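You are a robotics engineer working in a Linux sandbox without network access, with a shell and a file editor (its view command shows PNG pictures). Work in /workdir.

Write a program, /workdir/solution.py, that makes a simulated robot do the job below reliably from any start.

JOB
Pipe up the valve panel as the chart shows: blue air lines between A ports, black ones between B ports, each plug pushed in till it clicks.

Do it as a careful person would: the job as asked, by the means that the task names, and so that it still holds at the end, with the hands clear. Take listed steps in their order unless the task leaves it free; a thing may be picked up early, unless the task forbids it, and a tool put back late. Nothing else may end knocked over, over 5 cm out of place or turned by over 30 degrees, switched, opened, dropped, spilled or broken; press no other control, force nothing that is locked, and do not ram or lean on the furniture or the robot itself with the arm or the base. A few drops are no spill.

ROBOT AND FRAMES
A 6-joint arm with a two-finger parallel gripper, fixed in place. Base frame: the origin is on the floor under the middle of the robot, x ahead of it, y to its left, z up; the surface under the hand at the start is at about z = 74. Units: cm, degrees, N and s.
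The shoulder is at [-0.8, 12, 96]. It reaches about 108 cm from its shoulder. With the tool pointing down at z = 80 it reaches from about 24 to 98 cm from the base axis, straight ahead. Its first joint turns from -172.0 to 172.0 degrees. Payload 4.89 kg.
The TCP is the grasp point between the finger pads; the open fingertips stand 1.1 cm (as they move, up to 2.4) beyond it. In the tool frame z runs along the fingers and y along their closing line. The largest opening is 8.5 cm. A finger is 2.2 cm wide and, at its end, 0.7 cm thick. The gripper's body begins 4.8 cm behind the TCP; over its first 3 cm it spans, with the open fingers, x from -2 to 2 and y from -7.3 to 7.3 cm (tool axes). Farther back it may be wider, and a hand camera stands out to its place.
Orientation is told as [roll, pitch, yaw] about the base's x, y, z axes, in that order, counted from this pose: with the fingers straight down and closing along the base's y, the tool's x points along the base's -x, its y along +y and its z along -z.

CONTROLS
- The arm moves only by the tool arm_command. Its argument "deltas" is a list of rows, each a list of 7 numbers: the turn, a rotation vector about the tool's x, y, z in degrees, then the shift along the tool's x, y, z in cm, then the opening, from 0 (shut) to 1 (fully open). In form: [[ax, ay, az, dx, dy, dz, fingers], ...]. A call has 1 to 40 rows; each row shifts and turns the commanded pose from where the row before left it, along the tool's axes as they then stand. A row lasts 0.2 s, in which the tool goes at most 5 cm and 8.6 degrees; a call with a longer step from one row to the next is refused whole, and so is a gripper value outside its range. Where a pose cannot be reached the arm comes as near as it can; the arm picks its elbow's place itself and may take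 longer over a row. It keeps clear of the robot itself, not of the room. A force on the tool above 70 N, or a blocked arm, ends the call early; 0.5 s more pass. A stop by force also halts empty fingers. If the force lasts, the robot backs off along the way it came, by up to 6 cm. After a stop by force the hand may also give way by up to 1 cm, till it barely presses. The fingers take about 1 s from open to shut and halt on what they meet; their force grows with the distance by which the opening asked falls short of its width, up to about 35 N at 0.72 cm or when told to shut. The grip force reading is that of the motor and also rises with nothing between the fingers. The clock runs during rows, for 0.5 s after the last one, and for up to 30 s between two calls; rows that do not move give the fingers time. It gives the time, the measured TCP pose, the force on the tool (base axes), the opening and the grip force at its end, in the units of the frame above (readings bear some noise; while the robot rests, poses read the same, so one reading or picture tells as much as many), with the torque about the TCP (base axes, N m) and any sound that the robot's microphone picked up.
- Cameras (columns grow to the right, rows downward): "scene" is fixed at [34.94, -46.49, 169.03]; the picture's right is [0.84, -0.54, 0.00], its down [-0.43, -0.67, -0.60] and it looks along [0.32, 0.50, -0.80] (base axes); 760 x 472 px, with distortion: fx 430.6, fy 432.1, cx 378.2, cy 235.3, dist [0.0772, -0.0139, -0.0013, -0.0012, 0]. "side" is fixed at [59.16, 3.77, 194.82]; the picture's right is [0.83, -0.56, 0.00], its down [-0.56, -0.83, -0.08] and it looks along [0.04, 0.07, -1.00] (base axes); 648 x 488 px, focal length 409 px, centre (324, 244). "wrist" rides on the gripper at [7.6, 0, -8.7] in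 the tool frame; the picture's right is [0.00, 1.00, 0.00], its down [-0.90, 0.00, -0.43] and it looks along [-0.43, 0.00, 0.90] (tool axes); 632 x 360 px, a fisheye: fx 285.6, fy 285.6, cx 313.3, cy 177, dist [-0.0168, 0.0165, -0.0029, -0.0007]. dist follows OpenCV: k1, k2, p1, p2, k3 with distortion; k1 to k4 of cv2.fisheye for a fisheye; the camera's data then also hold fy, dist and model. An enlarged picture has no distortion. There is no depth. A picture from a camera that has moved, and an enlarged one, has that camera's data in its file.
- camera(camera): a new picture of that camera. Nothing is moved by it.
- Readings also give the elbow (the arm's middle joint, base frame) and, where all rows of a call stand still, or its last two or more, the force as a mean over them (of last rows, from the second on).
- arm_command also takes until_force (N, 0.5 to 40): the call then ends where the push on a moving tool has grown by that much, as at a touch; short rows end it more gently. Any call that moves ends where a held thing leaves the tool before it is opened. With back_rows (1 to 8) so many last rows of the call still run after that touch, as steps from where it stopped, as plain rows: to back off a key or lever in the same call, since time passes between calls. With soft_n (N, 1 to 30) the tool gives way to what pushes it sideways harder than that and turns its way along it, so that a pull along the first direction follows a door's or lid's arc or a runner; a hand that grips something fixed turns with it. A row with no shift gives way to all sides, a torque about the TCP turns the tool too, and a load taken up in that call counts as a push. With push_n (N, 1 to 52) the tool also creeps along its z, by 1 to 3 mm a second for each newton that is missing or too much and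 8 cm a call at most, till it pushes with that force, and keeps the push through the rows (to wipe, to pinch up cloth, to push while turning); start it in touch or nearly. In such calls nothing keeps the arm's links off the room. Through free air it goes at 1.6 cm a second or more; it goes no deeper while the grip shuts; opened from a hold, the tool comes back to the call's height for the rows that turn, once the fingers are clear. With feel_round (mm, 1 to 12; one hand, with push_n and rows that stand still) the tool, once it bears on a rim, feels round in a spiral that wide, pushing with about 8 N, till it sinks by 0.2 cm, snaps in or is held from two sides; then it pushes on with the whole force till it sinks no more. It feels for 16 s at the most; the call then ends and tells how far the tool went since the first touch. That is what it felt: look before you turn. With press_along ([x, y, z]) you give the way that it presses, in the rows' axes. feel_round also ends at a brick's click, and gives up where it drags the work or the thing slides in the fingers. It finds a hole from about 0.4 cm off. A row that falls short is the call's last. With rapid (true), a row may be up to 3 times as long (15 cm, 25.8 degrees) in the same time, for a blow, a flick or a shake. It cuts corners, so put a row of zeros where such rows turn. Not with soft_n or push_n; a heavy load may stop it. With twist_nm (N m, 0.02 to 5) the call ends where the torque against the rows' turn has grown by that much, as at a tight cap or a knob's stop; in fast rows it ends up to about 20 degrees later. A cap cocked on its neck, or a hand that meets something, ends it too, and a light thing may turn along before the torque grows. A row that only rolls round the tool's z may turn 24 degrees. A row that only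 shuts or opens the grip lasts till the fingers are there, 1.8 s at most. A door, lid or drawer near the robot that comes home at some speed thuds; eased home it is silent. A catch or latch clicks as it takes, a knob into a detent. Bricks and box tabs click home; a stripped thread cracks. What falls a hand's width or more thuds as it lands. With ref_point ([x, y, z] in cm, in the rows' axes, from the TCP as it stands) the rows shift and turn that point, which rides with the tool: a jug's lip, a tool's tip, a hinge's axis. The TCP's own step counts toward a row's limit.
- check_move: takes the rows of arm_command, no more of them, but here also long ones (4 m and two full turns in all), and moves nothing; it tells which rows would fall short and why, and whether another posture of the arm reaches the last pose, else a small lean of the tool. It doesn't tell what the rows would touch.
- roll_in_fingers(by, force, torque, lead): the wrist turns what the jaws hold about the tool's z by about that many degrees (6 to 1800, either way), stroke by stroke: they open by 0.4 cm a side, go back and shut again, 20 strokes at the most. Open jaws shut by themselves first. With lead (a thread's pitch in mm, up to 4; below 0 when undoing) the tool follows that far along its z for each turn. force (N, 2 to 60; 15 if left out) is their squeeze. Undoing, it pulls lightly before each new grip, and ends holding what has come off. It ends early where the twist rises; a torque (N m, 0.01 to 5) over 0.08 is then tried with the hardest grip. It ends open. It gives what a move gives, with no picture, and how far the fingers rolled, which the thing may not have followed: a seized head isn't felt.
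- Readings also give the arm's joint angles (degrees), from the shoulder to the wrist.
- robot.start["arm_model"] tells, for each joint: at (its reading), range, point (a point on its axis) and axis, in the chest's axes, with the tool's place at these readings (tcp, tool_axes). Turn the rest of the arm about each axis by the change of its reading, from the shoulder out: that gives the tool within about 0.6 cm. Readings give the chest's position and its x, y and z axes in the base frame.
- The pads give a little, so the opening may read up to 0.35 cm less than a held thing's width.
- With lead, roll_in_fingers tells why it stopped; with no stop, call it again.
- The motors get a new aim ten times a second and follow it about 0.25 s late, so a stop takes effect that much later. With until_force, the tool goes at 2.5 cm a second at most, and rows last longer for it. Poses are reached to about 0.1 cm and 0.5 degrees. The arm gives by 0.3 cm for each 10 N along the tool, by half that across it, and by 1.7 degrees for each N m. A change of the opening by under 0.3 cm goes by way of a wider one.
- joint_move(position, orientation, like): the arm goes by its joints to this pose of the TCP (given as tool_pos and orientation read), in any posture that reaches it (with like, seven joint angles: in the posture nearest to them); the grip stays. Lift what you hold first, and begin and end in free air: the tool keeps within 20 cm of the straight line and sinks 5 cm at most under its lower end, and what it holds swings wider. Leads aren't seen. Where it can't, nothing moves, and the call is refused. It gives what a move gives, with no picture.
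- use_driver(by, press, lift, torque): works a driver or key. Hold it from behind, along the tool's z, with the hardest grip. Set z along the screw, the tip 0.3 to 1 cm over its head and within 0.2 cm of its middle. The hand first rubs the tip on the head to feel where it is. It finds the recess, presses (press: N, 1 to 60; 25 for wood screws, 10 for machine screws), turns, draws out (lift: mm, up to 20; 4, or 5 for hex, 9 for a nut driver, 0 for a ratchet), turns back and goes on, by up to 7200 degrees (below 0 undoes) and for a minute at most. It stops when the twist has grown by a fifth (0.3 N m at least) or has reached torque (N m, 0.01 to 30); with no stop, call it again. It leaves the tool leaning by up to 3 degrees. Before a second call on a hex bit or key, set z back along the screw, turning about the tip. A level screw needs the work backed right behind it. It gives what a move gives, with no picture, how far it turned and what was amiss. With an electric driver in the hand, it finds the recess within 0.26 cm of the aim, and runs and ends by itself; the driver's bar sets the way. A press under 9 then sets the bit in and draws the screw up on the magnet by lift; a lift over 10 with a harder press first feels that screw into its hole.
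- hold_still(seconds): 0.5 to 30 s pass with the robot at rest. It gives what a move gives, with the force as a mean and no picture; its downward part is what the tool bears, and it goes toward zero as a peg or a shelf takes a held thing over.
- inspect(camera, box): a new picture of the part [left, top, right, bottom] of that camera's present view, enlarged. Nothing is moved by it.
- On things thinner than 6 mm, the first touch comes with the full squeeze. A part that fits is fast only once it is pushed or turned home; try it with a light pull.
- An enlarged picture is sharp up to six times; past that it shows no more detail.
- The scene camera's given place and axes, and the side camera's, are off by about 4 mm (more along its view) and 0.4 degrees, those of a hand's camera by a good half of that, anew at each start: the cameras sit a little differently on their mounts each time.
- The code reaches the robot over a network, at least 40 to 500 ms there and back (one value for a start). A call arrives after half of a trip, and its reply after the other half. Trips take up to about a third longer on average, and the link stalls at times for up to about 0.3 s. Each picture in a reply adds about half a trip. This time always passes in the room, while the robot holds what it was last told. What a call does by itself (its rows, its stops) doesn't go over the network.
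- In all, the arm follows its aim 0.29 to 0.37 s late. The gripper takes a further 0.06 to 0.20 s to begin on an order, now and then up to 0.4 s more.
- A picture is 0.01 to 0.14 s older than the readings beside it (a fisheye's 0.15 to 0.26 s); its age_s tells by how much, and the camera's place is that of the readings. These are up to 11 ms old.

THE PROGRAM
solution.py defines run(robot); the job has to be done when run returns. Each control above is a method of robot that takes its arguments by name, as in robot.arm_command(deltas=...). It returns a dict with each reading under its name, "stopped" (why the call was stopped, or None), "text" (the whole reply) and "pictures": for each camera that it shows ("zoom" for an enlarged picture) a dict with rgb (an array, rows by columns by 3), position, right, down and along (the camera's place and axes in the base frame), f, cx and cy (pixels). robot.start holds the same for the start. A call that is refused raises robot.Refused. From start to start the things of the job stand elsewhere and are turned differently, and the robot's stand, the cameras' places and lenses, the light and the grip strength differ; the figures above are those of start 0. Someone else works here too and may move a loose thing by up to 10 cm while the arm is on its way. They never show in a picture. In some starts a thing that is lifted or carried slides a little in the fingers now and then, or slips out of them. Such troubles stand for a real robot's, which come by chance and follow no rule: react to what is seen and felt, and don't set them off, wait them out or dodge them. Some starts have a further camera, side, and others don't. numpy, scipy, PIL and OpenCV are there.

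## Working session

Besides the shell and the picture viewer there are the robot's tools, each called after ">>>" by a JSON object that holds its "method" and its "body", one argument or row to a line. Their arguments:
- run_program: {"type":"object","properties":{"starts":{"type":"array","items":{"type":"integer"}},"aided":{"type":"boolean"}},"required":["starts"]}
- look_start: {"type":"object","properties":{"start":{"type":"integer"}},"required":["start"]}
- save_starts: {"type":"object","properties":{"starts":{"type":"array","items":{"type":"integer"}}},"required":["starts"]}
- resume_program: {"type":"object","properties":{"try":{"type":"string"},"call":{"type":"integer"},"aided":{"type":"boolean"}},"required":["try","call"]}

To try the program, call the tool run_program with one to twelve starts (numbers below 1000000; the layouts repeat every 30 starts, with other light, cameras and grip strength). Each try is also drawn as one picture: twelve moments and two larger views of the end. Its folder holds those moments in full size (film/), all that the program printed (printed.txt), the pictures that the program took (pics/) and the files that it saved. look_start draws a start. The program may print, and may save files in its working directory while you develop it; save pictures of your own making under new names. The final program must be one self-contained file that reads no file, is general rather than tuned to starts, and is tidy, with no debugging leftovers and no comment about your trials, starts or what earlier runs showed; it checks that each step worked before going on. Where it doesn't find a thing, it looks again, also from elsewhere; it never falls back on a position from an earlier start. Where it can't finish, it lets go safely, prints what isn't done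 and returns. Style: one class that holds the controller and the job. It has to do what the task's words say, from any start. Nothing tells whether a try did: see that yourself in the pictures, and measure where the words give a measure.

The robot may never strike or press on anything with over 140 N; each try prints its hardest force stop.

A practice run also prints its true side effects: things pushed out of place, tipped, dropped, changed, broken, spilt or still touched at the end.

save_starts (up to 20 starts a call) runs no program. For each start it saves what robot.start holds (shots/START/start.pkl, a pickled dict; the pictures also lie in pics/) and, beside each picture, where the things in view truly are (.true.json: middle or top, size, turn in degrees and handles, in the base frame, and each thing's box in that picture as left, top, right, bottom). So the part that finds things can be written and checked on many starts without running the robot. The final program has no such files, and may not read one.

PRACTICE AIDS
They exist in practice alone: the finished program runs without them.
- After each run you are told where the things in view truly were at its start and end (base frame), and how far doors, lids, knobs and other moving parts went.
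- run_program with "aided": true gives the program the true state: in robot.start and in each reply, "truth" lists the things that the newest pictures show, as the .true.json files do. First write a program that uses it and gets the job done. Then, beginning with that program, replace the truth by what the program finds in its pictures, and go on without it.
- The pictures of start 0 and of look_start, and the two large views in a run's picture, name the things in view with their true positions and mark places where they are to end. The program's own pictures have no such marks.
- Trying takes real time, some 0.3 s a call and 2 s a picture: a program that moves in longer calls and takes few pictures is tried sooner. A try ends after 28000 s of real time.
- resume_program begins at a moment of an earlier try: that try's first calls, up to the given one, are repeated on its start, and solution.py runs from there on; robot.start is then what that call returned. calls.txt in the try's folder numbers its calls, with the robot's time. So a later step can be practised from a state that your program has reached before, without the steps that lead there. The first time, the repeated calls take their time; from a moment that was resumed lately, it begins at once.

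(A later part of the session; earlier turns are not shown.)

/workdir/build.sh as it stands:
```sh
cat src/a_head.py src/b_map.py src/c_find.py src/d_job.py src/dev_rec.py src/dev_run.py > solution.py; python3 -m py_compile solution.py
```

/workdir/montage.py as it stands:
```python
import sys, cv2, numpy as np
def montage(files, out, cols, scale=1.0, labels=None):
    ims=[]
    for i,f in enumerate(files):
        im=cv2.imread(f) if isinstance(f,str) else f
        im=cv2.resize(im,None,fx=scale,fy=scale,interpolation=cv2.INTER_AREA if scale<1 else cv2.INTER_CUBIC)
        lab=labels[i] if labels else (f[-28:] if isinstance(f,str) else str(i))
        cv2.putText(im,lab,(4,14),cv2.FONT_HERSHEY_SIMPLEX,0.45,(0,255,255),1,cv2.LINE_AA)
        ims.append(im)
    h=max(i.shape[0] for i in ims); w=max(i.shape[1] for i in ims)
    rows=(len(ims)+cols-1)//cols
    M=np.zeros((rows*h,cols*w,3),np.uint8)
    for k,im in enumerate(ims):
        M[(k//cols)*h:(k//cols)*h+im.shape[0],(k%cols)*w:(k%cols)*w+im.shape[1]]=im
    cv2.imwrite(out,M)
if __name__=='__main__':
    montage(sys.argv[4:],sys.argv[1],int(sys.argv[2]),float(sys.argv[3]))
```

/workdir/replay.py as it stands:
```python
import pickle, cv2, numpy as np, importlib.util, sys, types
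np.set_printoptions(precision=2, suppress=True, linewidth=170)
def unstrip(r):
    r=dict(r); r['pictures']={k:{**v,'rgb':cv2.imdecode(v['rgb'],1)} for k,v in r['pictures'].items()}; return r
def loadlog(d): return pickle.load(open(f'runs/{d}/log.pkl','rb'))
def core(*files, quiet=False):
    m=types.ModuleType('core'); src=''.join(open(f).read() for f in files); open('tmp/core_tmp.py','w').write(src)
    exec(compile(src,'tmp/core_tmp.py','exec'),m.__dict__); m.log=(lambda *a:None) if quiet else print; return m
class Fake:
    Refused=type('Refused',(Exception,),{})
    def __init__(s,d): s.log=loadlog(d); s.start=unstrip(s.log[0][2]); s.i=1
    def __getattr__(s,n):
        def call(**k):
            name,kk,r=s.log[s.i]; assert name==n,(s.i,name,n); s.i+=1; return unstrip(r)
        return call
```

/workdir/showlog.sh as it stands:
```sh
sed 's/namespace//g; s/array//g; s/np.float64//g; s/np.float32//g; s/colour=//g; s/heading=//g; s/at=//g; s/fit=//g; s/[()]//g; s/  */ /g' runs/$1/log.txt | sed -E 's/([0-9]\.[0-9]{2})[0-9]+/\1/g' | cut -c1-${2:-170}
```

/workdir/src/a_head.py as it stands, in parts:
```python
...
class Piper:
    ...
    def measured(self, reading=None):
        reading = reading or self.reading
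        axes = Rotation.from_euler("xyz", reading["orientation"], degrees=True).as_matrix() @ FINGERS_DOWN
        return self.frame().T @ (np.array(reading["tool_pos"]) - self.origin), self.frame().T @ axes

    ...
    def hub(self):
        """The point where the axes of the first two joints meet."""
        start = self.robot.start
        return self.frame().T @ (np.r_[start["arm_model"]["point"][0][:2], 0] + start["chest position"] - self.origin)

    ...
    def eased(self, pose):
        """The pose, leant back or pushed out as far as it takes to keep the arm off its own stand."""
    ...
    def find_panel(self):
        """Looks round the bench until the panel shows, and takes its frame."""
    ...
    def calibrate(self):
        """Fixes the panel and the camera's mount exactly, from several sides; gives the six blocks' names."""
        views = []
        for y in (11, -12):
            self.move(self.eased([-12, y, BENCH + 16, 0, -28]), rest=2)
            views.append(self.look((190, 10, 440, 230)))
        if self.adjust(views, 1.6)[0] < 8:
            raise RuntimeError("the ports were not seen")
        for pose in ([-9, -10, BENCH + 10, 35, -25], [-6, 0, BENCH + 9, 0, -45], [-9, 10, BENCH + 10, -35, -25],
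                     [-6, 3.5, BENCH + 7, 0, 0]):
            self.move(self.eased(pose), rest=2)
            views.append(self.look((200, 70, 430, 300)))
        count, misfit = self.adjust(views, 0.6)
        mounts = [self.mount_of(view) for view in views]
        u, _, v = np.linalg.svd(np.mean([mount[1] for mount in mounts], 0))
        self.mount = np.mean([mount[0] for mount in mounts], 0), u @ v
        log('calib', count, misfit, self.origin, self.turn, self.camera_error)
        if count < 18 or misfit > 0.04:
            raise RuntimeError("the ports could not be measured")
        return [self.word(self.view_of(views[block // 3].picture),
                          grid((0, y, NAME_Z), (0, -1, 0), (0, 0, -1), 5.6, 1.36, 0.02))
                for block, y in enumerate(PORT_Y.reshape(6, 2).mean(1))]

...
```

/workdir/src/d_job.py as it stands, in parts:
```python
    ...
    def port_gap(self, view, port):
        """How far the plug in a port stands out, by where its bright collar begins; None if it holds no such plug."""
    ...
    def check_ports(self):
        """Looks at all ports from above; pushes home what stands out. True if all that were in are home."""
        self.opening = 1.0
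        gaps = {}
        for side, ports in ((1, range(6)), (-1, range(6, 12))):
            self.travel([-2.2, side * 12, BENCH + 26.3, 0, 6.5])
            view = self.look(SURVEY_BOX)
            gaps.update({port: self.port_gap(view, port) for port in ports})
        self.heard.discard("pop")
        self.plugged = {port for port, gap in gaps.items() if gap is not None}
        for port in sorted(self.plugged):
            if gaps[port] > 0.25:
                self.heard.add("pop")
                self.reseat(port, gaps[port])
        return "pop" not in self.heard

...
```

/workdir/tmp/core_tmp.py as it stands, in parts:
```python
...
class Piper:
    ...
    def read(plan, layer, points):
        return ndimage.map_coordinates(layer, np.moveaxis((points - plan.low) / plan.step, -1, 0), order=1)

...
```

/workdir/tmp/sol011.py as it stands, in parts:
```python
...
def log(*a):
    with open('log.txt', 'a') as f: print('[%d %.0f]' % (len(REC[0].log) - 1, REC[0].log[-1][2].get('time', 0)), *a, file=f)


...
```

View /workdir/tmp/m.png

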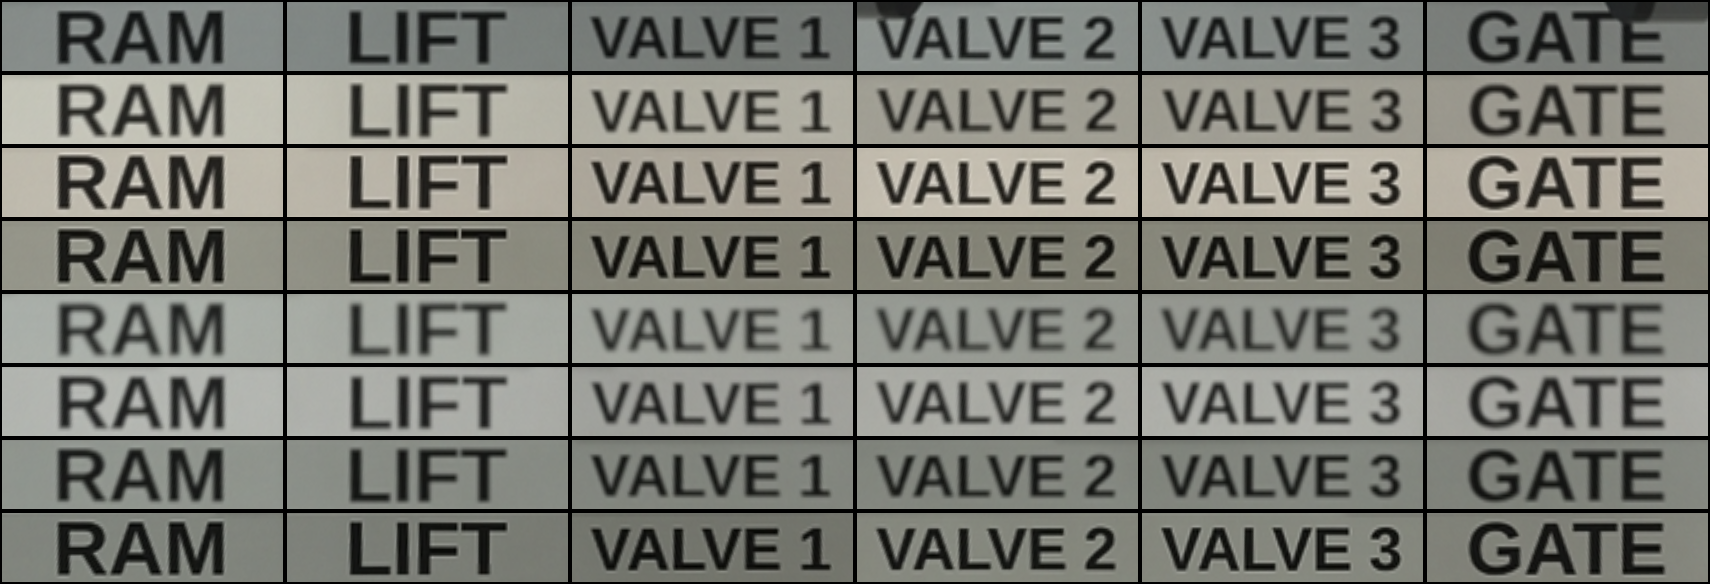

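```bash
cd /workdir; cat > t19.py <<'EOF'
from replay import *
m=core('src/a_head.py','src/b_map.py','src/c_find.py','src/d_job.py',quiet=True); m.dump=lambda *a:None
for d in ('014_start56','014_start41','014_start51','013_start4'):
    f=Fake(d); p=m.Piper(f); p.find_panel(); n=p.calibrate()
    for i in (4,6):
        pos,ax=p.measured(f.log[i][2]); print(d,i,pos,np.degrees(np.arctan2(ax[2,0],-ax[2,2])), p.hub(), p.eased([-12,11 if i==4 else -12,90,0,-28]))
EOF
python3 t19.py; cat pics.py; python3 pics.py 014_start56 tmp/m.png 4 0.5 385 394 404 413 423 431 446 453
```

```text
014_start56 4 [-12.39  10.85  90.27] -28.0 [-51.41 -14.91  96.04] [-12.  11.  90.   0. -28.]
014_start56 6 [-12.3  -12.13  89.94] -25.200302582547383 [-51.41 -14.91  96.04] [-12. -12.  90.   0. -28.]
014_start41 4 [-13.53  -6.17 100.12] -15.1 [-53.24   0.8   96.04] [-12.  11.  90.   0. -28.]
014_start41 6 [-12.59  11.04  90.28] -28.1 [-53.24   0.8   96.04] [-12. -12.  90.   0. -28.]
014_start51 4 [-51.25  38.58 100.14] -15.000021816641114 [-58.15  -0.77  96.08] [-12.  11.  90.   0. -28.]
014_start51 6 [-18.72   6.4  100.1 ] -15.00008726687003 [-58.15  -0.77  96.08] [-12. -12.  90.   0. -28.]
013_start4 4 [-11.94  10.89  89.86] -27.80014401001276 [-51.55  -0.02  95.98] [-12.  11.  90.   0. -28.]
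013_start4 6 [-11.82 -12.09  89.91] -28.100036258571325 [-51.55  -0.02  95.98] [-12. -12.  90.   0. -28.]
import sys
from replay import *
from montage import montage
# usage: pics.py run out cols scale idx...
L=loadlog(sys.argv[1]); ims=[];labs=[]
for a in sys.argv[5:]:
    i=int(a); r=unstrip(L[i][2])
    for k,v in r['pictures'].items(): ims.append(v['rgb'][...,::-1].copy()); labs.append(f'{i} {k}')
montage(ims,sys.argv[2],int(sys.argv[3]),float(sys.argv[4]),labs)
```

View /workdir/tmp/m.png

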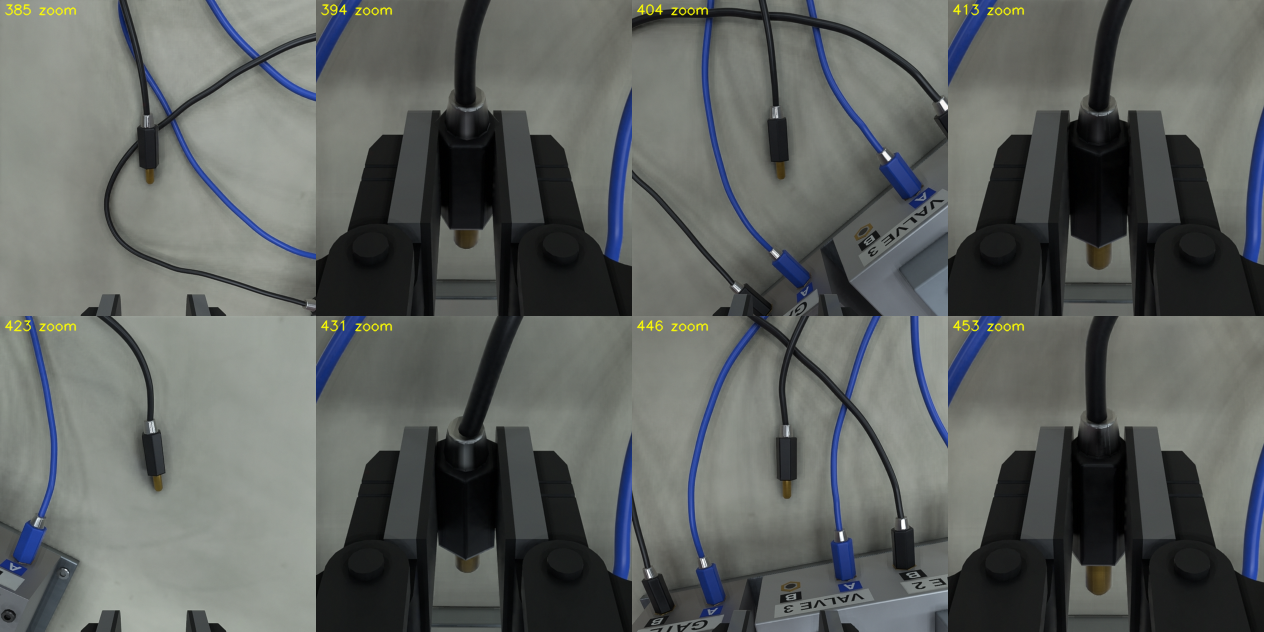

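```bash
cd /workdir; for s in 41 51 37; do echo == $s; sh showlog.sh 014_start$s 130 | grep "hold\|put down\|TROUBLE\|feel\|draw\|pinch\|snag\|top\|chart" | tr '\n' ';' | sed 's/\] / /g; s/\[//g' ; echo; sh showlog.sh 014_start$s 130 | grep port | awk '{printf "%s/%s ", $5, $6}'; echo; done; python3 pics.py 014_start56 tmp/m.png 4 0.5 47 59 120 134 71 84 146 160
```

```text
== 41
19 0 chart 2 0 3 5 4 1 0.98 0.99 0.99 0.99 0.98 0.99 0.91 0.05 0.93 0.31 0.94 0.31 -0.01;32 54 top  13.66 43.35 137.9 0. -40. ];40 0 hold 1.7 2.52 0.82;62 0 hold 1.82 2.64 0.82;85 181 top  16.62 38.76 137.9 0. -40. ];93 0 hold 1.72 2.48 0.76;113 0 hold 1.76 2.58 0.82;134 301 top  15.71 32.59 137.9 0. -40. ];142 0 hold 1.68 2.54 0.86;164 0 hold 1.78 2.58 0.8;192 442 top  -0.45 -34.27 137.9 0. -20. ];200 0 hold 1.62 2.42 0.79;221 0 hold 1.66 2.5 0.83;226 536 feel {'snap', 'None'}  -1.63 -13.79 79.63 -8.49 -0.51 1.62];243 568 top  8.37 -36.15 137.9 0. -40. ];251 0 hold 1.66 2.48 0.81;271 0 hold 1.64 2.48 0.83;292 689 top  12.04 -44.95 137.9 0. -40. ];300 0 hold 1.74 2.56 0.82;323 0 hold 1.64 2.48 0.83;
0.91/-4.44e-16 0.93/-0.02 0.92/-4.44e-16 0.89/-0.02 0.88/-0.02 0.93/-4.44e-16 0.90/-0.02 0.93/-4.44e-16 0.92/-4.44e-16 0.88/-0.04 0.90/-0.04 0.91/-0.02 
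== 51
21 0 chart 2 0 3 5 4 1 0.99 0.99 0.99 0.99 0.98 0.99 0.92 0.06 0.93 0.3 0.93 0.3  1.82;33 56 top  -2.94 50.45 137.9 0. -40. ];41 0 hold 1.6 2.42 0.81;64 0 hold 1.6 2.42 0.81;84 182 top  -3.68 37.33 137.9 0. -20. ];92 0 hold 1.82 2.66 0.84;112 0 hold 1.54 2.44 0.89;132 304 top  6.63 32.73 137.9 0. -40. ];140 0 hold 1.74 2.58 0.84;162 0 hold 1.68 2.52 0.84;188 440 top  7.41 -32.63 137.9 0. -40. ];196 0 hold 1.8 2.62 0.82;216 0 hold 1.62 2.44 0.81;236 563 top  16.02 -37.44 137.9 0. -60. ];244 0 hold 1.8 2.52 0.72;265 0 hold 1.58 2.48 0.89;287 690 top  15.06 -45.01 137.9 0. -60. ];295 0 hold 1.6 2.42 0.81;315 0 hold 1.5 2.32 0.81;
0.98/0.05 0.99/0.05 0.98/0.05 0.99/0.05 0.97/0.05 0.97/0.03 0.94/0.03 0.95/0.01 0.94/0.01 0.94/0.01 0.97/0.03 0.96/0.01 
== 37
19 0 chart 2 0 3 5 4 1 0.99 0.99 0.98 0.99 0.98 0.99 0.9 0.06 0.94 0.28 0.92 0.3  5.82;31 62 top  7.85 49.56 137.9 0. -40. ];39 0 hold 1.64 2.48 0.83;61 0 hold 1.62 2.46 0.83;82 201 top  19.72 40.56 137.9 0. -60. ];90 0 hold 1.72 2.6 0.88;110 0 hold 1.58 2.4 0.81;130 334 pinch  12.6 33.54 76.5 -21. 0.  12.64 33.5 76.57 0.34  0.16 -0.28 -0.23 28.9;130 334 top  12.74 33.53 136.9 0. -40. ];151 410 top -13.46 34.62 137.9 0. 0. ];159 0 hold 1.58 2.4 0.81;200 0 hold 1.58 2.44 0.85;227 611 top  -4.24 -32.82 137.9 0. -20. ];235 0 hold 1.86 2.76 0.90;256 0 hold 1.52 2.36 0.83;277 748 top  12.75 -48.44 137.9 0. -60. ];285 0 hold 1.40 2.28 0.88;306 0 hold 1.68 2.5 0.82;325 882 top  19.82 -30.51 137.9 0. -40. ];333 0 hold 1.74 2.62 0.88;356 0 hold 1.54 2.38 0.83;
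0.96/0.05 0.98/0.03 0.96/0.03 0.97/0.03 0.95/0.03 0.82/0.01 1.0/0.11 0.97/0.11 0.99/0.07 0.99/0.07 0.99/0.07 0.99/0.09 
```

View /workdir/tmp/m.png

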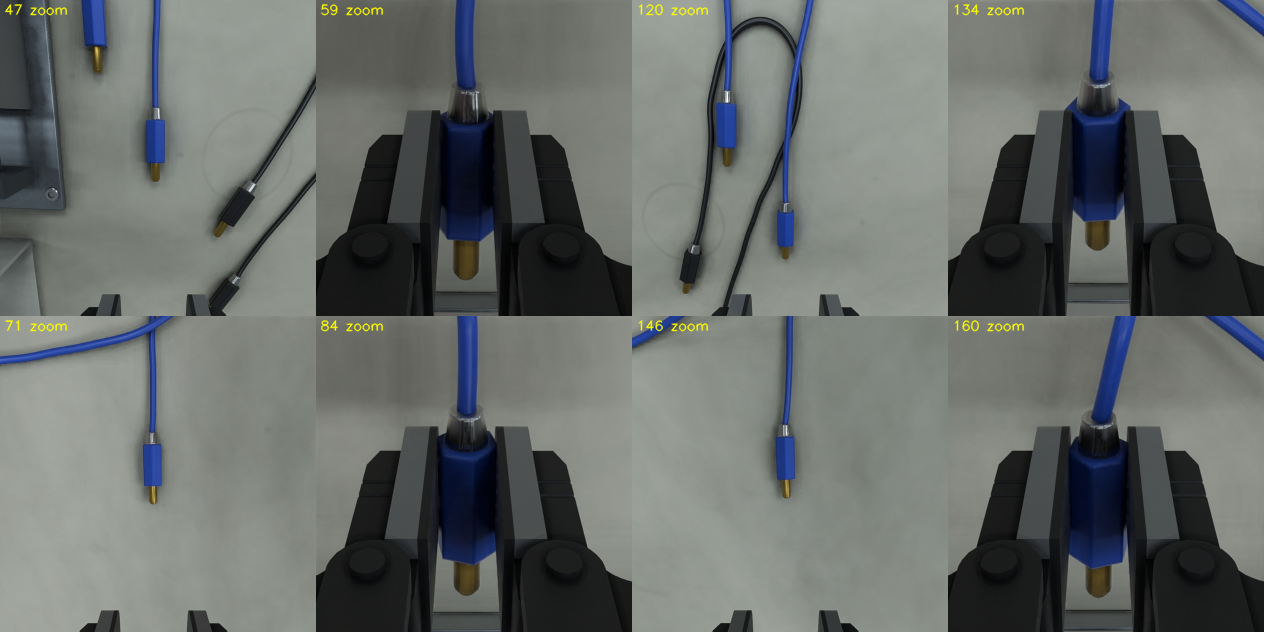

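```bash
cd /workdir; sed -i 's/self.move(self.eased(\[-12, y, BENCH + 16, 0, -28\]), rest=2)/self.move(self.eased([-11, y, BENCH + 18, 0, -31]), rest=2)/' src/a_head.py; grep -n "BENCH + 18, 0, -31" src/a_head.py; sh build.sh; cat > brief.sh <<'EOF'
for d in "$@"; do echo == $d; sh showlog.sh $d 130 | awk '/ hold /{ if ($6>0.99||$6<0.69||$5>2.78||$5<2.06) print; next} /put down|TROUBLE|feel|draw|pinch|snag/' | tr '\n' ';' | sed 's/\] / /g; s/\[//g' ; echo; sh showlog.sh $d 130 | grep " port " | tail -12 | awk '{printf "%.2f/%.2f ", $5, $6}'; echo; done
EOF
```

```text
472:            self.move(self.eased([-11, y, BENCH + 18, 0, -31]), rest=2)
```

>>> {"method": "run_program", "body": {
  "starts": [30,32,33,35,36,38,39,40]
}}

```text
start 30: the program ran to its end; ended at 902 s after 350 calls; force stops 0; side effects: none; picture: runs/015_start30/film.png
truly, at the start (base frame, cm): blue air line middle [56.8, 63.8, 74.2]; blue air plug middle [70.8, 58.5, 74.6], turned -116.0 degrees; blue air plug middle [63.4, 58.2, 74.6], turned -116.0 degrees; black air line middle [66.7, 47.2, 74.2]; black air plug middle [80.7, 52.5, 74.6], turned -75.0 degrees; black air plug middle [75.4, 47.4, 74.6], turned -75.0 degrees; blue air line middle [78.9, 42.5, 74.2]; blue air plug middle [93.7, 45.1, 74.6], turned -85.0 degrees; blue air plug middle [87.5, 41.1, 74.6], turned -85.0 degrees; black air line middle [71.5, -18.8, 74.2]; black air plug middle [85.9, -22.6, 74.6], turned -124.0 degrees; black air plug middle [78.5, -22.0, 74.6], turned -124.0 degrees; blue air line middle [69.5, -27.0, 74.2]; blue air plug middle [84.5, -27.3, 74.6], turned -97.0 degrees; blue air plug middle [77.6, -30.1, 74.6], turned -97.0 degrees; black air line middle [61.0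, -34.2, 74.2]
truly, at the end (base frame, cm): blue air line middle [56.6, 11.5, 75.4]; blue air plug middle [66.5, 24.5, 77.6], turned -90.0 degrees; blue air plug middle [66.5, 0.0, 77.6], turned -90.0 degrees; black air line middle [55.6, 19.1, 75.5]; black air plug middle [66.5, 29.1, 77.6], turned -90.0 degrees; black air plug middle [66.5, 11.6, 77.6], turned -90.0 degrees; blue air line middle [56.2, 23.6, 76.3]; blue air plug middle [66.5, 32.9, 77.6], turned -90.0 degrees; blue air plug middle [66.5, 15.4, 77.6], turned 90.0 degrees; black air line middle [55.8, -6.6, 75.7]; black air plug middle [66.5, 3.9, 77.6], turned -90.0 degrees; black air plug middle [66.5, -12.9, 77.5], turned -90.0 degrees; blue air line middle [55.7, 0.1, 76.3]; blue air plug middle [66.5, -9.1, 77.5], turned 90.0 degrees; blue air plug middle [66.5, 7.7, 77.6], turned -90.0 degrees; black air line middle [56.8, 8.8, 76.5]
All six air lines are plugged in as the chart shows.

start 32: the program ran to its end; ended at 971 s after 388 calls; force stops 0; side effects: none; picture: runs/015_start32/film.png
truly, at the start (base frame, cm): blue air line middle [57.5, 39.0, 74.2]; blue air plug middle [72.1, 42.7, 74.6], turned -81.0 degrees; blue air plug middle [66.2, 38.2, 74.6], turned -81.0 degrees; black air line middle [74.1, 36.3, 74.2]; black air plug middle [89.0, 38.1, 74.6], turned -91.0 degrees; black air plug middle [82.5, 34.8, 74.6], turned -91.0 degrees; blue air line middle [82.1, 29.9, 74.2]; blue air plug middle [96.6, 26.1, 74.6], turned -110.0 degrees; blue air plug middle [89.3, 25.0, 74.6], turned -110.0 degrees; black air line middle [68.3, -36.4, 74.2]; black air plug middle [83.3, -36.2, 74.6], turned -95.0 degrees; black air plug middle [76.5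, -39.2, 74.6], turned -95.0 degrees; blue air line middle [71.1, -42.7, 74.3]; blue air plug middle [85.7, -40.5, 74.6], turned -93.0 degrees; blue air plug middle [79.8, -44.9, 74.6], turned -87.0 degrees; black air line middle [66.5, -45.7, 74.3]
truly, at the end (base frame, cm): blue air line middle [56.7, -3.7, 75.3]; blue air plug middle [66.5, 9.5, 77.6], turned -90.0 degrees; blue air plug middle [66.5, -15.0, 77.6], turned -90.0 degrees; black air line middle [55.8, 3.6, 75.6]; black air plug middle [66.5, 14.1, 77.6], turned -90.0 degrees; black air plug middle [66.5, -3.4, 77.6], turned -90.0 degrees; blue air line middle [55.6, 7.5, 75.6]; blue air plug middle [66.5, 17.9, 77.6], turned -90.0 degrees; blue air plug middle [66.5, 0.4, 77.6], turned -90.0 degrees; black air line middle [55.8, -19.0, 76.2]; black air plug middle [66.5, -27.9, 77.6], turned 90.0 degrees; black air plug middle [66.5, -11.1, 77.6], turned -90.0 degrees; blue air line middle [56.9, -13.8, 76.8]; blue air plug middle [66.5, -24.1, 77.6], turned -92.0 degrees; blue air plug middle [66.5, -7.3, 77.6], turned -90.0 degrees; black air line middle [56.8, -6.3, 76.2]
All six air lines are plugged in as the chart shows.

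start 33: the program ran to its end; ended at 769 s after 323 calls; force stops 0; side effects: none; picture: runs/015_start33/film.png
truly, at the start (base frame, cm): blue air line middle [62.2, 53.7, 74.2]; blue air plug middle [77.0, 56.1, 74.6], turned -86.0 degrees; blue air plug middle [70.7, 52.1, 74.6], turned -86.0 degrees; black air line middle [81.3, 37.0, 74.2]; black air plug middle [95.4, 32.0, 74.6], turned -115.0 degrees; black air plug middle [88.0, 31.7, 74.6], turned -115.0 degrees; blue air line middle [65.1, 39.9, 74.3]; blue air plug middle [80.3, 37.5, 74.6], turned -101.0 degrees; blue air plug middle [72.2, 36.3, 74.6], turned -100.0 degrees; black air line middle [70.2, -23.8, 74.3]; black air plug middle [85.1, -26.1, 74.6], turned -111.0 degrees; black air plug middle [77.7, -27.0, 74.6], turned -111.0 degrees; blue air line middle [72.7, -28.7, 74.2]; blue air plug middle [87.2, -32.4, 74.6], turned -110.0 degrees; blue air plug middle [79.9, -33.5, 74.6], turned -110.0 degrees; black air line middle [69.3, -36.6, 74.2]
truly, at the end (base frame, cm): blue air line middle [56.6, 6.3, 75.4]; blue air plug middle [66.5, 19.5, 77.6], turned -90.0 degrees; blue air plug middle [66.5, -5.0, 77.6], turned -90.0 degrees; black air line middle [55.7, 13.8, 75.7]; black air plug middle [66.5, 24.1, 77.6], turned -90.0 degrees; black air plug middle [66.5, 6.6, 77.6], turned -90.0 degrees; blue air line middle [55.7, 17.6, 75.5]; blue air plug middle [66.5, 27.9, 77.6], turned -90.0 degrees; blue air plug middle [66.5, 10.4, 77.6], turned -90.0 degrees; black air line middle [56.3, -8.3, 76.7]; black air plug middle [66.5, -17.9, 77.6], turned 89.0 degrees; black air plug middle [66.5, -1.1, 77.6], turned -90.0 degrees; blue air line middle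 [55.6, -5.2, 76.3]; blue air plug middle [66.5, -14.1, 77.6], turned 90.0 degrees; blue air plug middle [66.5, 2.7, 77.6], turned -90.0 degrees; black air line middle [56.8, 3.7, 76.3]
All six air lines are plugged in as the chart shows.

start 35: the program ran to its end; ended at 1029 s after 373 calls; force stops 0; side effects: none; picture: runs/015_start35/film.png
truly, at the start (base frame, cm): blue air line middle [49.7, 42.2, 74.2]; blue air plug middle [61.4, 51.6, 74.6], turned -56.0 degrees; blue air plug middle [57.9, 45.1, 74.6], turned -57.0 degrees; black air line middle [56.1, 34.9, 74.2]; black air plug middle [68.1, 43.7, 74.6], turned -59.0 degrees; black air plug middle [64.3, 37.4, 74.6], turned -59.0 degrees; blue air line middle [68.4, 28.4, 74.7]; blue air plug middle [82.4, 29.4, 74.6], turned -78.0 degrees; blue air plug middle [76.7, 24.7, 74.6], turned -78.0 degrees; black air line middle [46.2, -32.3, 74.2]; black air plug middle [60.9, -29.6, 74.6], turned -85.0 degrees; black air plug middle [54.7, -33.7, 74.6], turned -85.0 degrees; blue air line middle [64.7, -37.0, 74.2]; blue air plug middle [78.3, -30.8, 74.6], turned -71.0 degrees; blue air plug middle [73.3, -36.2, 74.6], turned -71.0 degrees; black air line middle [53.7, -55.1, 74.2]
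truly, at the end (base frame, cm): blue air line middle [46.6, 1.3, 75.4]; blue air plug middle [56.5, 14.5, 77.6], turned -90.0 degrees; blue air plug middle [56.5, -10.0, 77.6], turned -90.0 degrees; black air line middle [45.6, 8.9, 75.5]; black air plug middle [56.5, 19.1, 77.6], turned -90.0 degrees; black air plug middle [56.5, 1.6, 77.6], turned -90.0 degrees; blue air line middle [45.5, 13.9, 76.0]; blue air plug middle [56.5, 22.9, 77.6], turned -90.0 degrees; blue air plug middle [56.5, 5.4, 77.6], turned 88.0 degrees; black air line middle [47.2, -1.2, 76.3]; black air plug middle [56.5, -13.8, 77.6], turned 91.0 degrees; black air plug middle [56.5, 10.7, 77.6], turned -90.0 degrees; blue air line middle [45.6, -9.9, 76.6]; blue air plug middle [56.5, -19.1, 77.6], turned 90.0 degrees; blue air plug middle [56.5, -2.3, 77.6], turned -90.0 degrees; black air line middle [45.5, -15.6, 75.6]
Setback: a line was caught, or slipped, as it was lifted.
All six air lines are plugged in as the chart shows.

start 36: the program ran to its end; ended at 785 s after 323 calls; force stops 0; side effects: none; picture: runs/015_start36/film.png
truly, at the start (base frame, cm): blue air line middle [7.0, 74.4, 74.2]; blue air plug middle [19.7, 82.3, 74.6], turned -63.0 degrees; blue air plug middle [15.5, 76.3, 74.6], turned -63.0 degrees; black air line middle [12.4, 65.3, 74.2]; black air plug middle [23.3, 75.5, 74.6], turned -52.0 degrees; black air plug middle [20.3, 68.8, 74.6], turned -53.0 degrees; blue air line middle [27.0, 62.9, 74.2]; blue air plug middle [35.7, 75.1, 74.6], turned -41.0 degrees; blue air plug middle [34.1, 67.9, 74.6], turned -41.0 degrees; black air line middle [72.9, 26.6, 74.2]; black air plug middle [78.9, 40.3, 74.6], turned -39.0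 degrees; black air plug middle [77.5, 33.1, 74.6], turned -39.0 degrees; blue air line middle [78.6, 12.7, 74.2]; blue air plug middle [79.9, 27.6, 74.6], turned -10.0 degrees; blue air plug middle [82.1, 20.5, 74.6], turned -7.0 degrees; black air line middle [70.8, 4.2, 74.4]
truly, at the end (base frame, cm): blue air line middle [35.6, 30.3, 75.6]; blue air plug middle [33.2, 46.7, 77.6], turned -45.0 degrees; blue air plug middle [50.6, 29.3, 77.6], turned -45.0 degrees; black air line middle [29.6, 35.0, 75.5]; black air plug middle [30.0, 49.9, 77.6], turned -45.0 degrees; black air plug middle [42.4, 37.5, 77.6], turned -45.0 degrees; blue air line middle [24.8, 40.0, 76.1]; blue air plug middle [39.7, 40.2, 77.6], turned -45.0 degrees; blue air plug middle [27.3, 52.6, 77.6], turned 135.0 degrees; black air line middle [37.5, 29.0, 77.7]; black air plug middle [53.2, 26.7, 77.6], turned 135.0 degrees; black air plug middle [35.9, 44.0, 77.6], turned -45.0 degrees; blue air line middle [43.4, 21.1, 76.2]; blue air plug middle [57.0, 22.9, 77.6], turned 135.0 degrees; blue air plug middle [45.1, 34.8, 77.6], turned -45.0 degrees; black air line middle [46.2, 19.1, 76.4]
All six air lines are plugged in as the chart shows.

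start 38: the program ran to its end; ended at 805 s after 339 calls; force stops 0; side effects: none; picture: runs/015_start38/film.png
truly, at the start (base frame, cm): blue air line middle [21.3, 68.9, 74.2]; blue air plug middle [30.8, 80.4, 74.6], turned -45.0 degrees; blue air plug middle [28.7, 73.4, 74.6], turned -45.0 degrees; black air line middle [34.5, 63.3, 74.2]; black air plug middle [38.0, 77.8, 74.6], turned -19.0 degrees; black air plug middle [39.2, 70.5, 74.6], turned -19.0 degrees; blue air line middle [30.5, 52.7, 74.4]; blue air plug middle [39.5, 64.6, 74.7], turned -38.0 degrees; blue air plug middle [37.6, 57.7, 74.6], turned -43.0 degrees; black air line middle [75.5, 13.3, 74.2]; black air plug middle [86.5, 23.5, 74.6], turned -56.0 degrees; black air plug middle [83.1, 17.0, 74.6], turned -56.0 degrees; blue air line middle [75.3, 2.1, 74.2]; blue air plug middle [86.0, 12.7, 74.6], turned -51.0 degrees; blue air plug middle [83.2, 5.8, 74.6], turned -51.0 degrees; black air line middle [85.8, 0.1, 74.2]
truly, at the end (base frame, cm): blue air line middle [42.5, 23.4, 75.4]; blue air plug middle [40.3, 39.6, 77.6], turned -45.0 degrees; blue air plug middle [57.6, 22.2, 77.6], turned -45.0 degrees; black air line middle [36.7, 27.9, 75.7]; black air plug middle [37.0, 42.8, 77.6], turned -45.0 degrees; black air plug middle [49.4, 30.5, 77.6], turned -45.0 degrees; blue air line middle [31.8, 33.0, 75.7]; blue air plug middle [46.7, 33.2, 77.6], turned -45.0 degrees; blue air plug middle [34.4, 45.5, 77.6], turned 135.0 degrees; black air line middle [52.6, 12.4, 76.7]; black air plug middle [66.7, 13.1, 77.6], turned 135.0 degrees; black air plug middle [54.8, 25.0, 77.6], turned -45.0 degrees; blue air line middle [49.8, 14.7,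 76.2]; blue air plug middle [64.1, 15.8, 77.6], turned 135.0 degrees; blue air plug middle [52.2, 27.7, 77.6], turned -45.0 degrees; black air line middle [44.7, 21.4, 77.9]
All six air lines are plugged in as the chart shows.

start 39: the program ran to its end; ended at 1120 s after 410 calls; force stops 0; side effects: none; picture: runs/015_start39/film.png
truly, at the start (base frame, cm): blue air line middle [52.8, 57.5, 74.3]; blue air plug middle [67.7, 59.3, 74.7], turned -89.0 degrees; blue air plug middle [61.3, 55.6, 74.6], turned -88.0 degrees; black air line middle [70.7, 57.1, 74.2]; black air plug middle [84.7, 51.6, 74.6], turned -117.0 degrees; black air plug middle [77.3, 51.5, 74.6], turned -117.0 degrees; blue air line middle [74.5, 39.4, 74.2]; blue air plug middle [89.4, 39.5, 74.6], turned -92.0 degrees; blue air plug middle [82.8, 36.2, 74.6], turned -92.0 degrees; black air line middle [66.7, -18.6, 74.2]; black air plug middle [81.7, -19.0, 74.6], turned -103.0 degrees; black air plug middle [74.6, -20.9, 74.6], turned -103.0 degrees; blue air line middle [52.3, -25.3, 74.2]; blue air plug middle [67.0, -27.9, 74.6], turned -105.0 degrees; blue air plug middle [59.8, -29.6, 74.6], turned -105.0 degrees; black air line middle [59.9, -30.4, 74.3]
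truly, at the end (base frame, cm): blue air line middle [51.6, 11.3, 75.4]; blue air plug middle [61.5, 24.5, 77.6], turned -90.0 degrees; blue air plug middle [61.5, 0.0, 77.6], turned -90.0 degrees; black air line middle [50.6, 19.1, 75.5]; black air plug middle [61.5, 29.1, 77.6], turned -90.0 degrees; black air plug middle [61.5, 11.6, 77.6], turned -90.0 degrees; blue air line middle [57.4, 28.9, 76.6]; blue air plug middle [61.5, 32.9, 77.6], turned -87.0 degrees; blue air plug middle [61.5, 15.4, 77.6], turned 89.0 degrees; black air line middle [51.0, -6.7, 76.1]; black air plug middle [61.5, 3.9, 77.6], turned 90.0 degrees; black air plug middle [61.5, -12.9, 77.6], turned -90.0 degrees; blue air line middle [50.8, 0.2, 76.4]; blue air plug middle [61.5, -9.1, 77.6], turned 90.0 degrees; blue air plug middle [61.5, 7.7, 77.6], turned -90.0 degrees; black air line middle [51.7, 8.8, 76.7]
All six air lines are plugged in as the chart shows.

start 40: the program ran to its end; ended at 878 s after 347 calls; force stops 0; side effects: none; picture: runs/015_start40/film.png
truly, at the start (base frame, cm): blue air line middle [12.3, 59.5, 74.3]; blue air plug middle [20.9, 71.8, 74.6], turned -39.0 degrees; blue air plug middle [19.3, 64.5, 74.6], turned -39.0 degrees; black air line middle [16.1, 54.9, 74.3]; black air plug middle [30.4, 60.6, 74.6], turned -68.0 degrees; black air plug middle [24.2, 54.6, 74.6], turned -74.0 degrees; blue air line middle [39.4, 60.0, 74.2]; blue air plug middle [45.4, 73.1, 74.6], turned -18.0 degrees; blue air plug middle [46.7, 65.8, 74.6], turned -19.0 degrees; black air line middle [76.9, 16.3, 74.7]; black air plug middle [87.8, 26.5, 74.6], turned -56.0 degrees; black air plug middle [84.3, 20.0, 74.6], turned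 -56.0 degrees; blue air line middle [72.8, 1.7, 74.2]; blue air plug middle [83.1, 12.6, 74.6], turned -49.0 degrees; blue air plug middle [80.6, 5.7, 74.6], turned -49.0 degrees; black air line middle [78.6, 0.2, 74.2]
truly, at the end (base frame, cm): blue air line middle [41.6, 24.2, 75.8]; blue air plug middle [40.3, 39.6, 77.6], turned -45.0 degrees; blue air plug middle [57.6, 22.3, 77.6], turned -46.0 degrees; black air line middle [34.8, 29.6, 76.1]; black air plug middle [49.4, 30.5, 77.6], turned 135.0 degrees; black air plug middle [37.1, 42.8, 77.6], turned 135.0 degrees; blue air line middle [35.7, 32.1, 77.4]; blue air plug middle [34.4, 45.5, 77.6], turned 135.0 degrees; blue air plug middle [46.7, 33.2, 77.6], turned -45.0 degrees; black air line middle [52.8, 12.2, 76.7]; black air plug middle [66.7, 13.1, 77.6], turned 135.0 degrees; black air plug middle [54.9, 25.0, 77.6], turned -45.0 degrees; blue air line middle [51.1, 13.2, 75.4]; blue air plug middle [52.2, 27.7, 77.6], turned -45.0 degrees; blue air plug middle [64.1, 15.8, 77.6], turned -45.0 degrees; black air line middle [44.7, 21.6, 76.9]
All six air lines are plugged in as the chart shows.
```

```bash
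cd /workdir; ls runs/015_start35 | grep -v "^plan_\|^close_"; ls runs/015_start35/film | head -30; sh brief.sh 015_start30 015_start32 015_start33 015_start35 015_start36 015_start38 015_start39 015_start40
```

```text
calls.txt
film
film.png
log.pkl
log.txt
pics
printed.txt
solution.py
00_0s.png
01_51s.png
02_102s.png
03_171s.png
04_243s.png
05_347s.png
06_445s.png
07_582s.png
08_704s.png
09_804s.png
10_939s.png
11_1029s.png
== 015_start30
131 312 pinch 16.77 34.45 76.5 1. 0.  16.84 34.42 76.55 0.31  0.04 -0.14 -0.07 22.1;
1.00/0.09 0.99/0.05 0.98/0.05 0.98/0.03 0.98/0.05 0.96/0.01 0.98/0.03 0.99/0.03 0.96/0.03 0.95/0.01 0.96/0.03 0.96/-0.00 
== 015_start32
38 0 hold 1.84 2.82 0.97;38 0 put down -8. 6. 76.5 0. 0. ];329 0 hold 1.56 2.2 0.64;329 0 put down -10. -2. 76.5 0. 0. ];
0.93/0.01 0.95/0.01 0.92/0.01 0.93/0.01 0.95/0.03 0.77/-0.00 0.91/-0.00 0.93/-0.00 0.92/-0.00 0.92/0.01 0.94/0.01 0.94/-0.00 
== 015_start33

0.99/0.05 0.99/0.03 0.98/0.03 0.96/0.01 0.96/0.03 0.97/0.03 0.93/-0.00 0.92/-0.04 0.90/-0.04 0.92/-0.02 0.91/-0.02 0.89/-0.06 
== 015_start35
128 332 pinch  17.57 29.18 76.5 -19. 0.  17.59 29.2 76.53 0.32 0.08 0.09 0.05 27.2;130 347 snag stopped in row 11: the force on the tool changed by as much as was asked; the commanded pose now lies on the row's ;133 355 TROUBLE a line was caught, or slipped, as it was lifted;146 389 pinch  15.36 31.86 76.5 -57. 0.  15.42 31.87 76.54 0.31 -0. 0.38 0.22 27.0;
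0.88/-0.00 0.90/-0.04 0.94/-0.00 0.88/-0.04 0.87/-0.06 0.86/-0.06 0.88/-0.04 0.83/-0.06 0.88/-0.06 0.86/-0.06 0.87/-0.06 0.86/-0.08 
== 015_start36

1.00/0.11 1.00/0.07 1.00/0.09 1.00/0.07 0.99/0.07 0.99/0.07 0.96/0.03 0.99/0.03 0.96/0.03 0.97/0.01 0.95/0.01 0.97/0.01 
== 015_start38
310 752 feel {'snap', 'None'} -1.49 -6.05 79.62 -7.18 -1.13 0.39];
0.89/-0.02 0.88/-0.04 0.88/-0.04 0.89/-0.02 0.88/-0.02 0.87/-0.04 0.80/-0.08 0.79/-0.10 0.80/-0.08 0.80/-0.10 0.77/-0.12 0.77/-0.14 
== 015_start39
127 321 pinch 19.76 30.02 76.5 -7. 0.  19.74 30.03 76.59 0.26 0. 0.1 0.05 27.7;189 0 draw in -28.9 5.8 76.5 3. 0.  27.0 -14.68 25.44 13.18;195 526 pinch -28.9 5.8 76.5 3. 0.  -28.84 5.84 76.58 0.22 -0.22 -0.08 -0.11 27.7;211 0 hold 1.96 3.02 1.06;211 0 put down -8. 28. 76.5 -0. 0. ];350 946 pinch  -1.02 -31.45 76.5 1. 0.   -1.02 -31.48 76.6  0.27 0.17 0.16 0.04 27.3;
0.92/-0.00 0.93/-0.02 0.93/-0.00 0.90/-0.02 0.91/-0.02 0.91/-0.02 0.94/0.01 0.96/0.01 0.95/0.01 0.96/0.01 0.94/0.01 0.95/-0.00 
== 015_start40
125 299 pinch 19.8 32.17 76.5 9. 0.  19.94 32.18 76.53 0.28 0.11 0.02 0.11 43.5;
0.91/-0.00 0.93/-0.00 0.89/-0.00 0.91/-0.02 0.92/-0.00 0.90/-0.00 0.92/0.01 0.92/-0.00 0.90/-0.00 0.90/-0.00 0.90/-0.02 0.93/-0.00 
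```

```bash
cd /workdir; cat > ends.py <<'EOF'
import sys,cv2,numpy as np
from montage import montage
ims=[cv2.imread(f'runs/{d}/film.png')[600:,640:] for d in sys.argv[1:]]
montage(ims,'tmp/m.png',3 if len(ims)>4 else 2,0.9,sys.argv[1:])
EOF
python3 ends.py 015_start30 015_start32 015_start33 015_start35 015_start36 015_start38 015_start39 015_start40 014_start37
```

```text
(no output)
```

View /workdir/tmp/m.png

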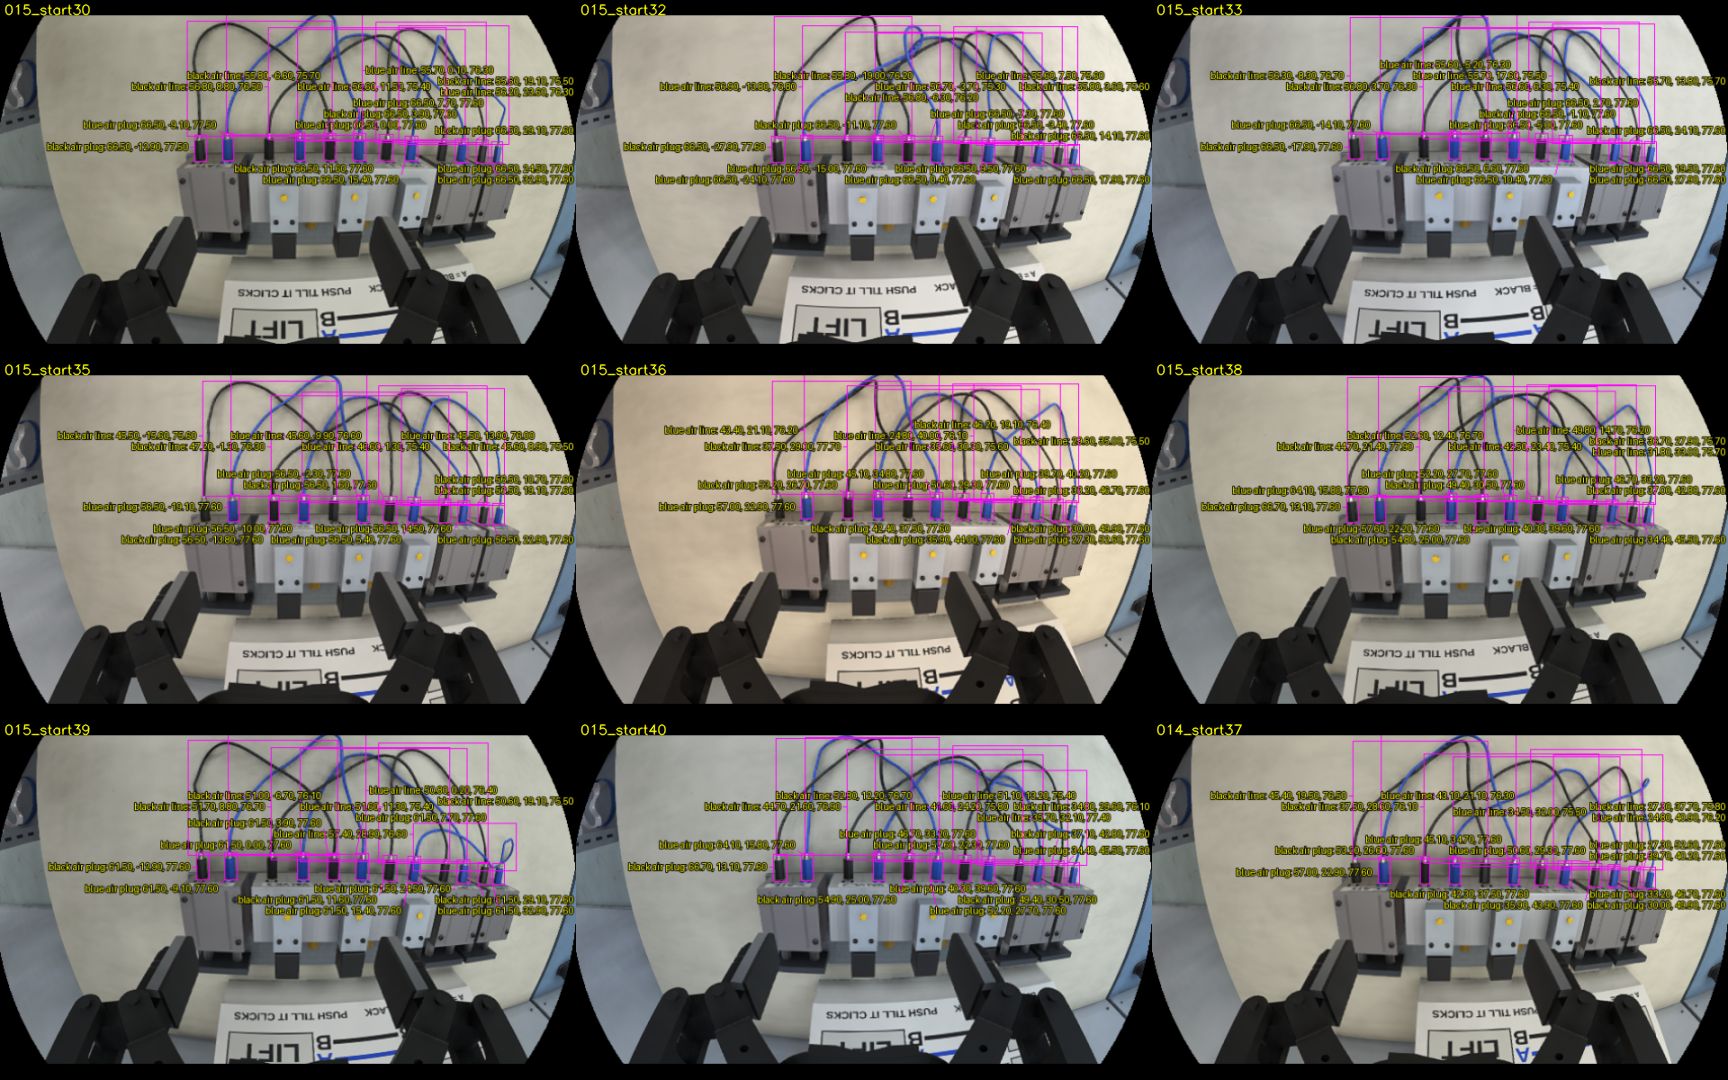

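```bash
cd /workdir; python3 - <<'EOF'
s=open('src/d_job.py').read()
s=s.replace('''            gaps.update({port: self.port_gap(view, port) for port in ports})''','''            gaps.update({port: self.port_gap(view, port) for port in self.plugged.intersection(ports)})''')
s=s.replace('"""Looks at all ports from above; pushes home what stands out. True if all that were in are home."""','"""Looks at the plugs from above, and pushes home what stands out. True if none did."""')
open('src/d_job.py','w').write(s)
EOF
sh build.sh; sh showlog.sh 015_start35 400 | awk '/^\[1[2-5][0-9] /'; cat montage.py | head -20; python3 - <<'EOF'
import cv2,glob
from montage import montage
fs=sorted(glob.glob('runs/015_start35/plan_01[2-5]*.png'))
ims=[cv2.imread(f) for f in fs]+[cv2.imread('runs/015_start35/film/05_347s.png')]
montage(ims,'tmp/m.png',2,0.5,fs+['347'])
EOF
```

```text
[122 0] trace 0 [ 17. 24.31 190. ] 18.73
[122 0] options [9.6, 0, 'hose']
[128 332] pinch [ 17.57 29.18 76.5 -19. 0. ] [17.59 29.2 76.53] 0.32 [0.08 0.09 0.05] 27.2
[128 332] top [ 17.54 29.2 135.6 0. -40. ]
[130 347] snag stopped in row 11: the force on the tool changed by as much as was asked; the commanded pose now lies on the row's line, as far along as the tool got [ 17.49 29.19 107.88] [ 0.5 -1. -1.7]
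[133 355] TROUBLE a line was caught, or slipped, as it was lifted
[140 0] trace 0 [ 22.75 29.49 200. ] 15.36
[140 0] options [9.4, 0, 'hose']
[146 389] pinch [ 15.36 31.86 76.5 -57. 0. ] [15.42 31.87 76.54] 0.31 [-0. 0.38 0.22] 27.0
[146 389] top [ 15.38 31.86 130.9 0. -20. ]
[152 428] laid [-18. 36.] [-13.7 36. 108.9 0. 0. ] 0.31
import sys, cv2, numpy as np
def montage(files, out, cols, scale=1.0, labels=None):
    ims=[]
    for i,f in enumerate(files):
        im=cv2.imread(f) if isinstance(f,str) else f
        im=cv2.resize(im,None,fx=scale,fy=scale,interpolation=cv2.INTER_AREA if scale<1 else cv2.INTER_CUBIC)
        lab=labels[i] if labels else (f[-28:] if isinstance(f,str) else str(i))
        cv2.putText(im,lab,(4,14),cv2.FONT_HERSHEY_SIMPLEX,0.45,(0,255,255),1,cv2.LINE_AA)
        ims.append(im)
    h=max(i.shape[0] for i in ims); w=max(i.shape[1] for i in ims)
    rows=(len(ims)+cols-1)//cols
    M=np.zeros((rows*h,cols*w,3),np.uint8)
    for k,im in enumerate(ims):
        M[(k//cols)*h:(k//cols)*h+im.shape[0],(k%cols)*w:(k%cols)*w+im.shape[1]]=im
    cv2.imwrite(out,M)
if __name__=='__main__':
    montage(sys.argv[4:],sys.argv[1],int(sys.argv[2]),float(sys.argv[3]))
```

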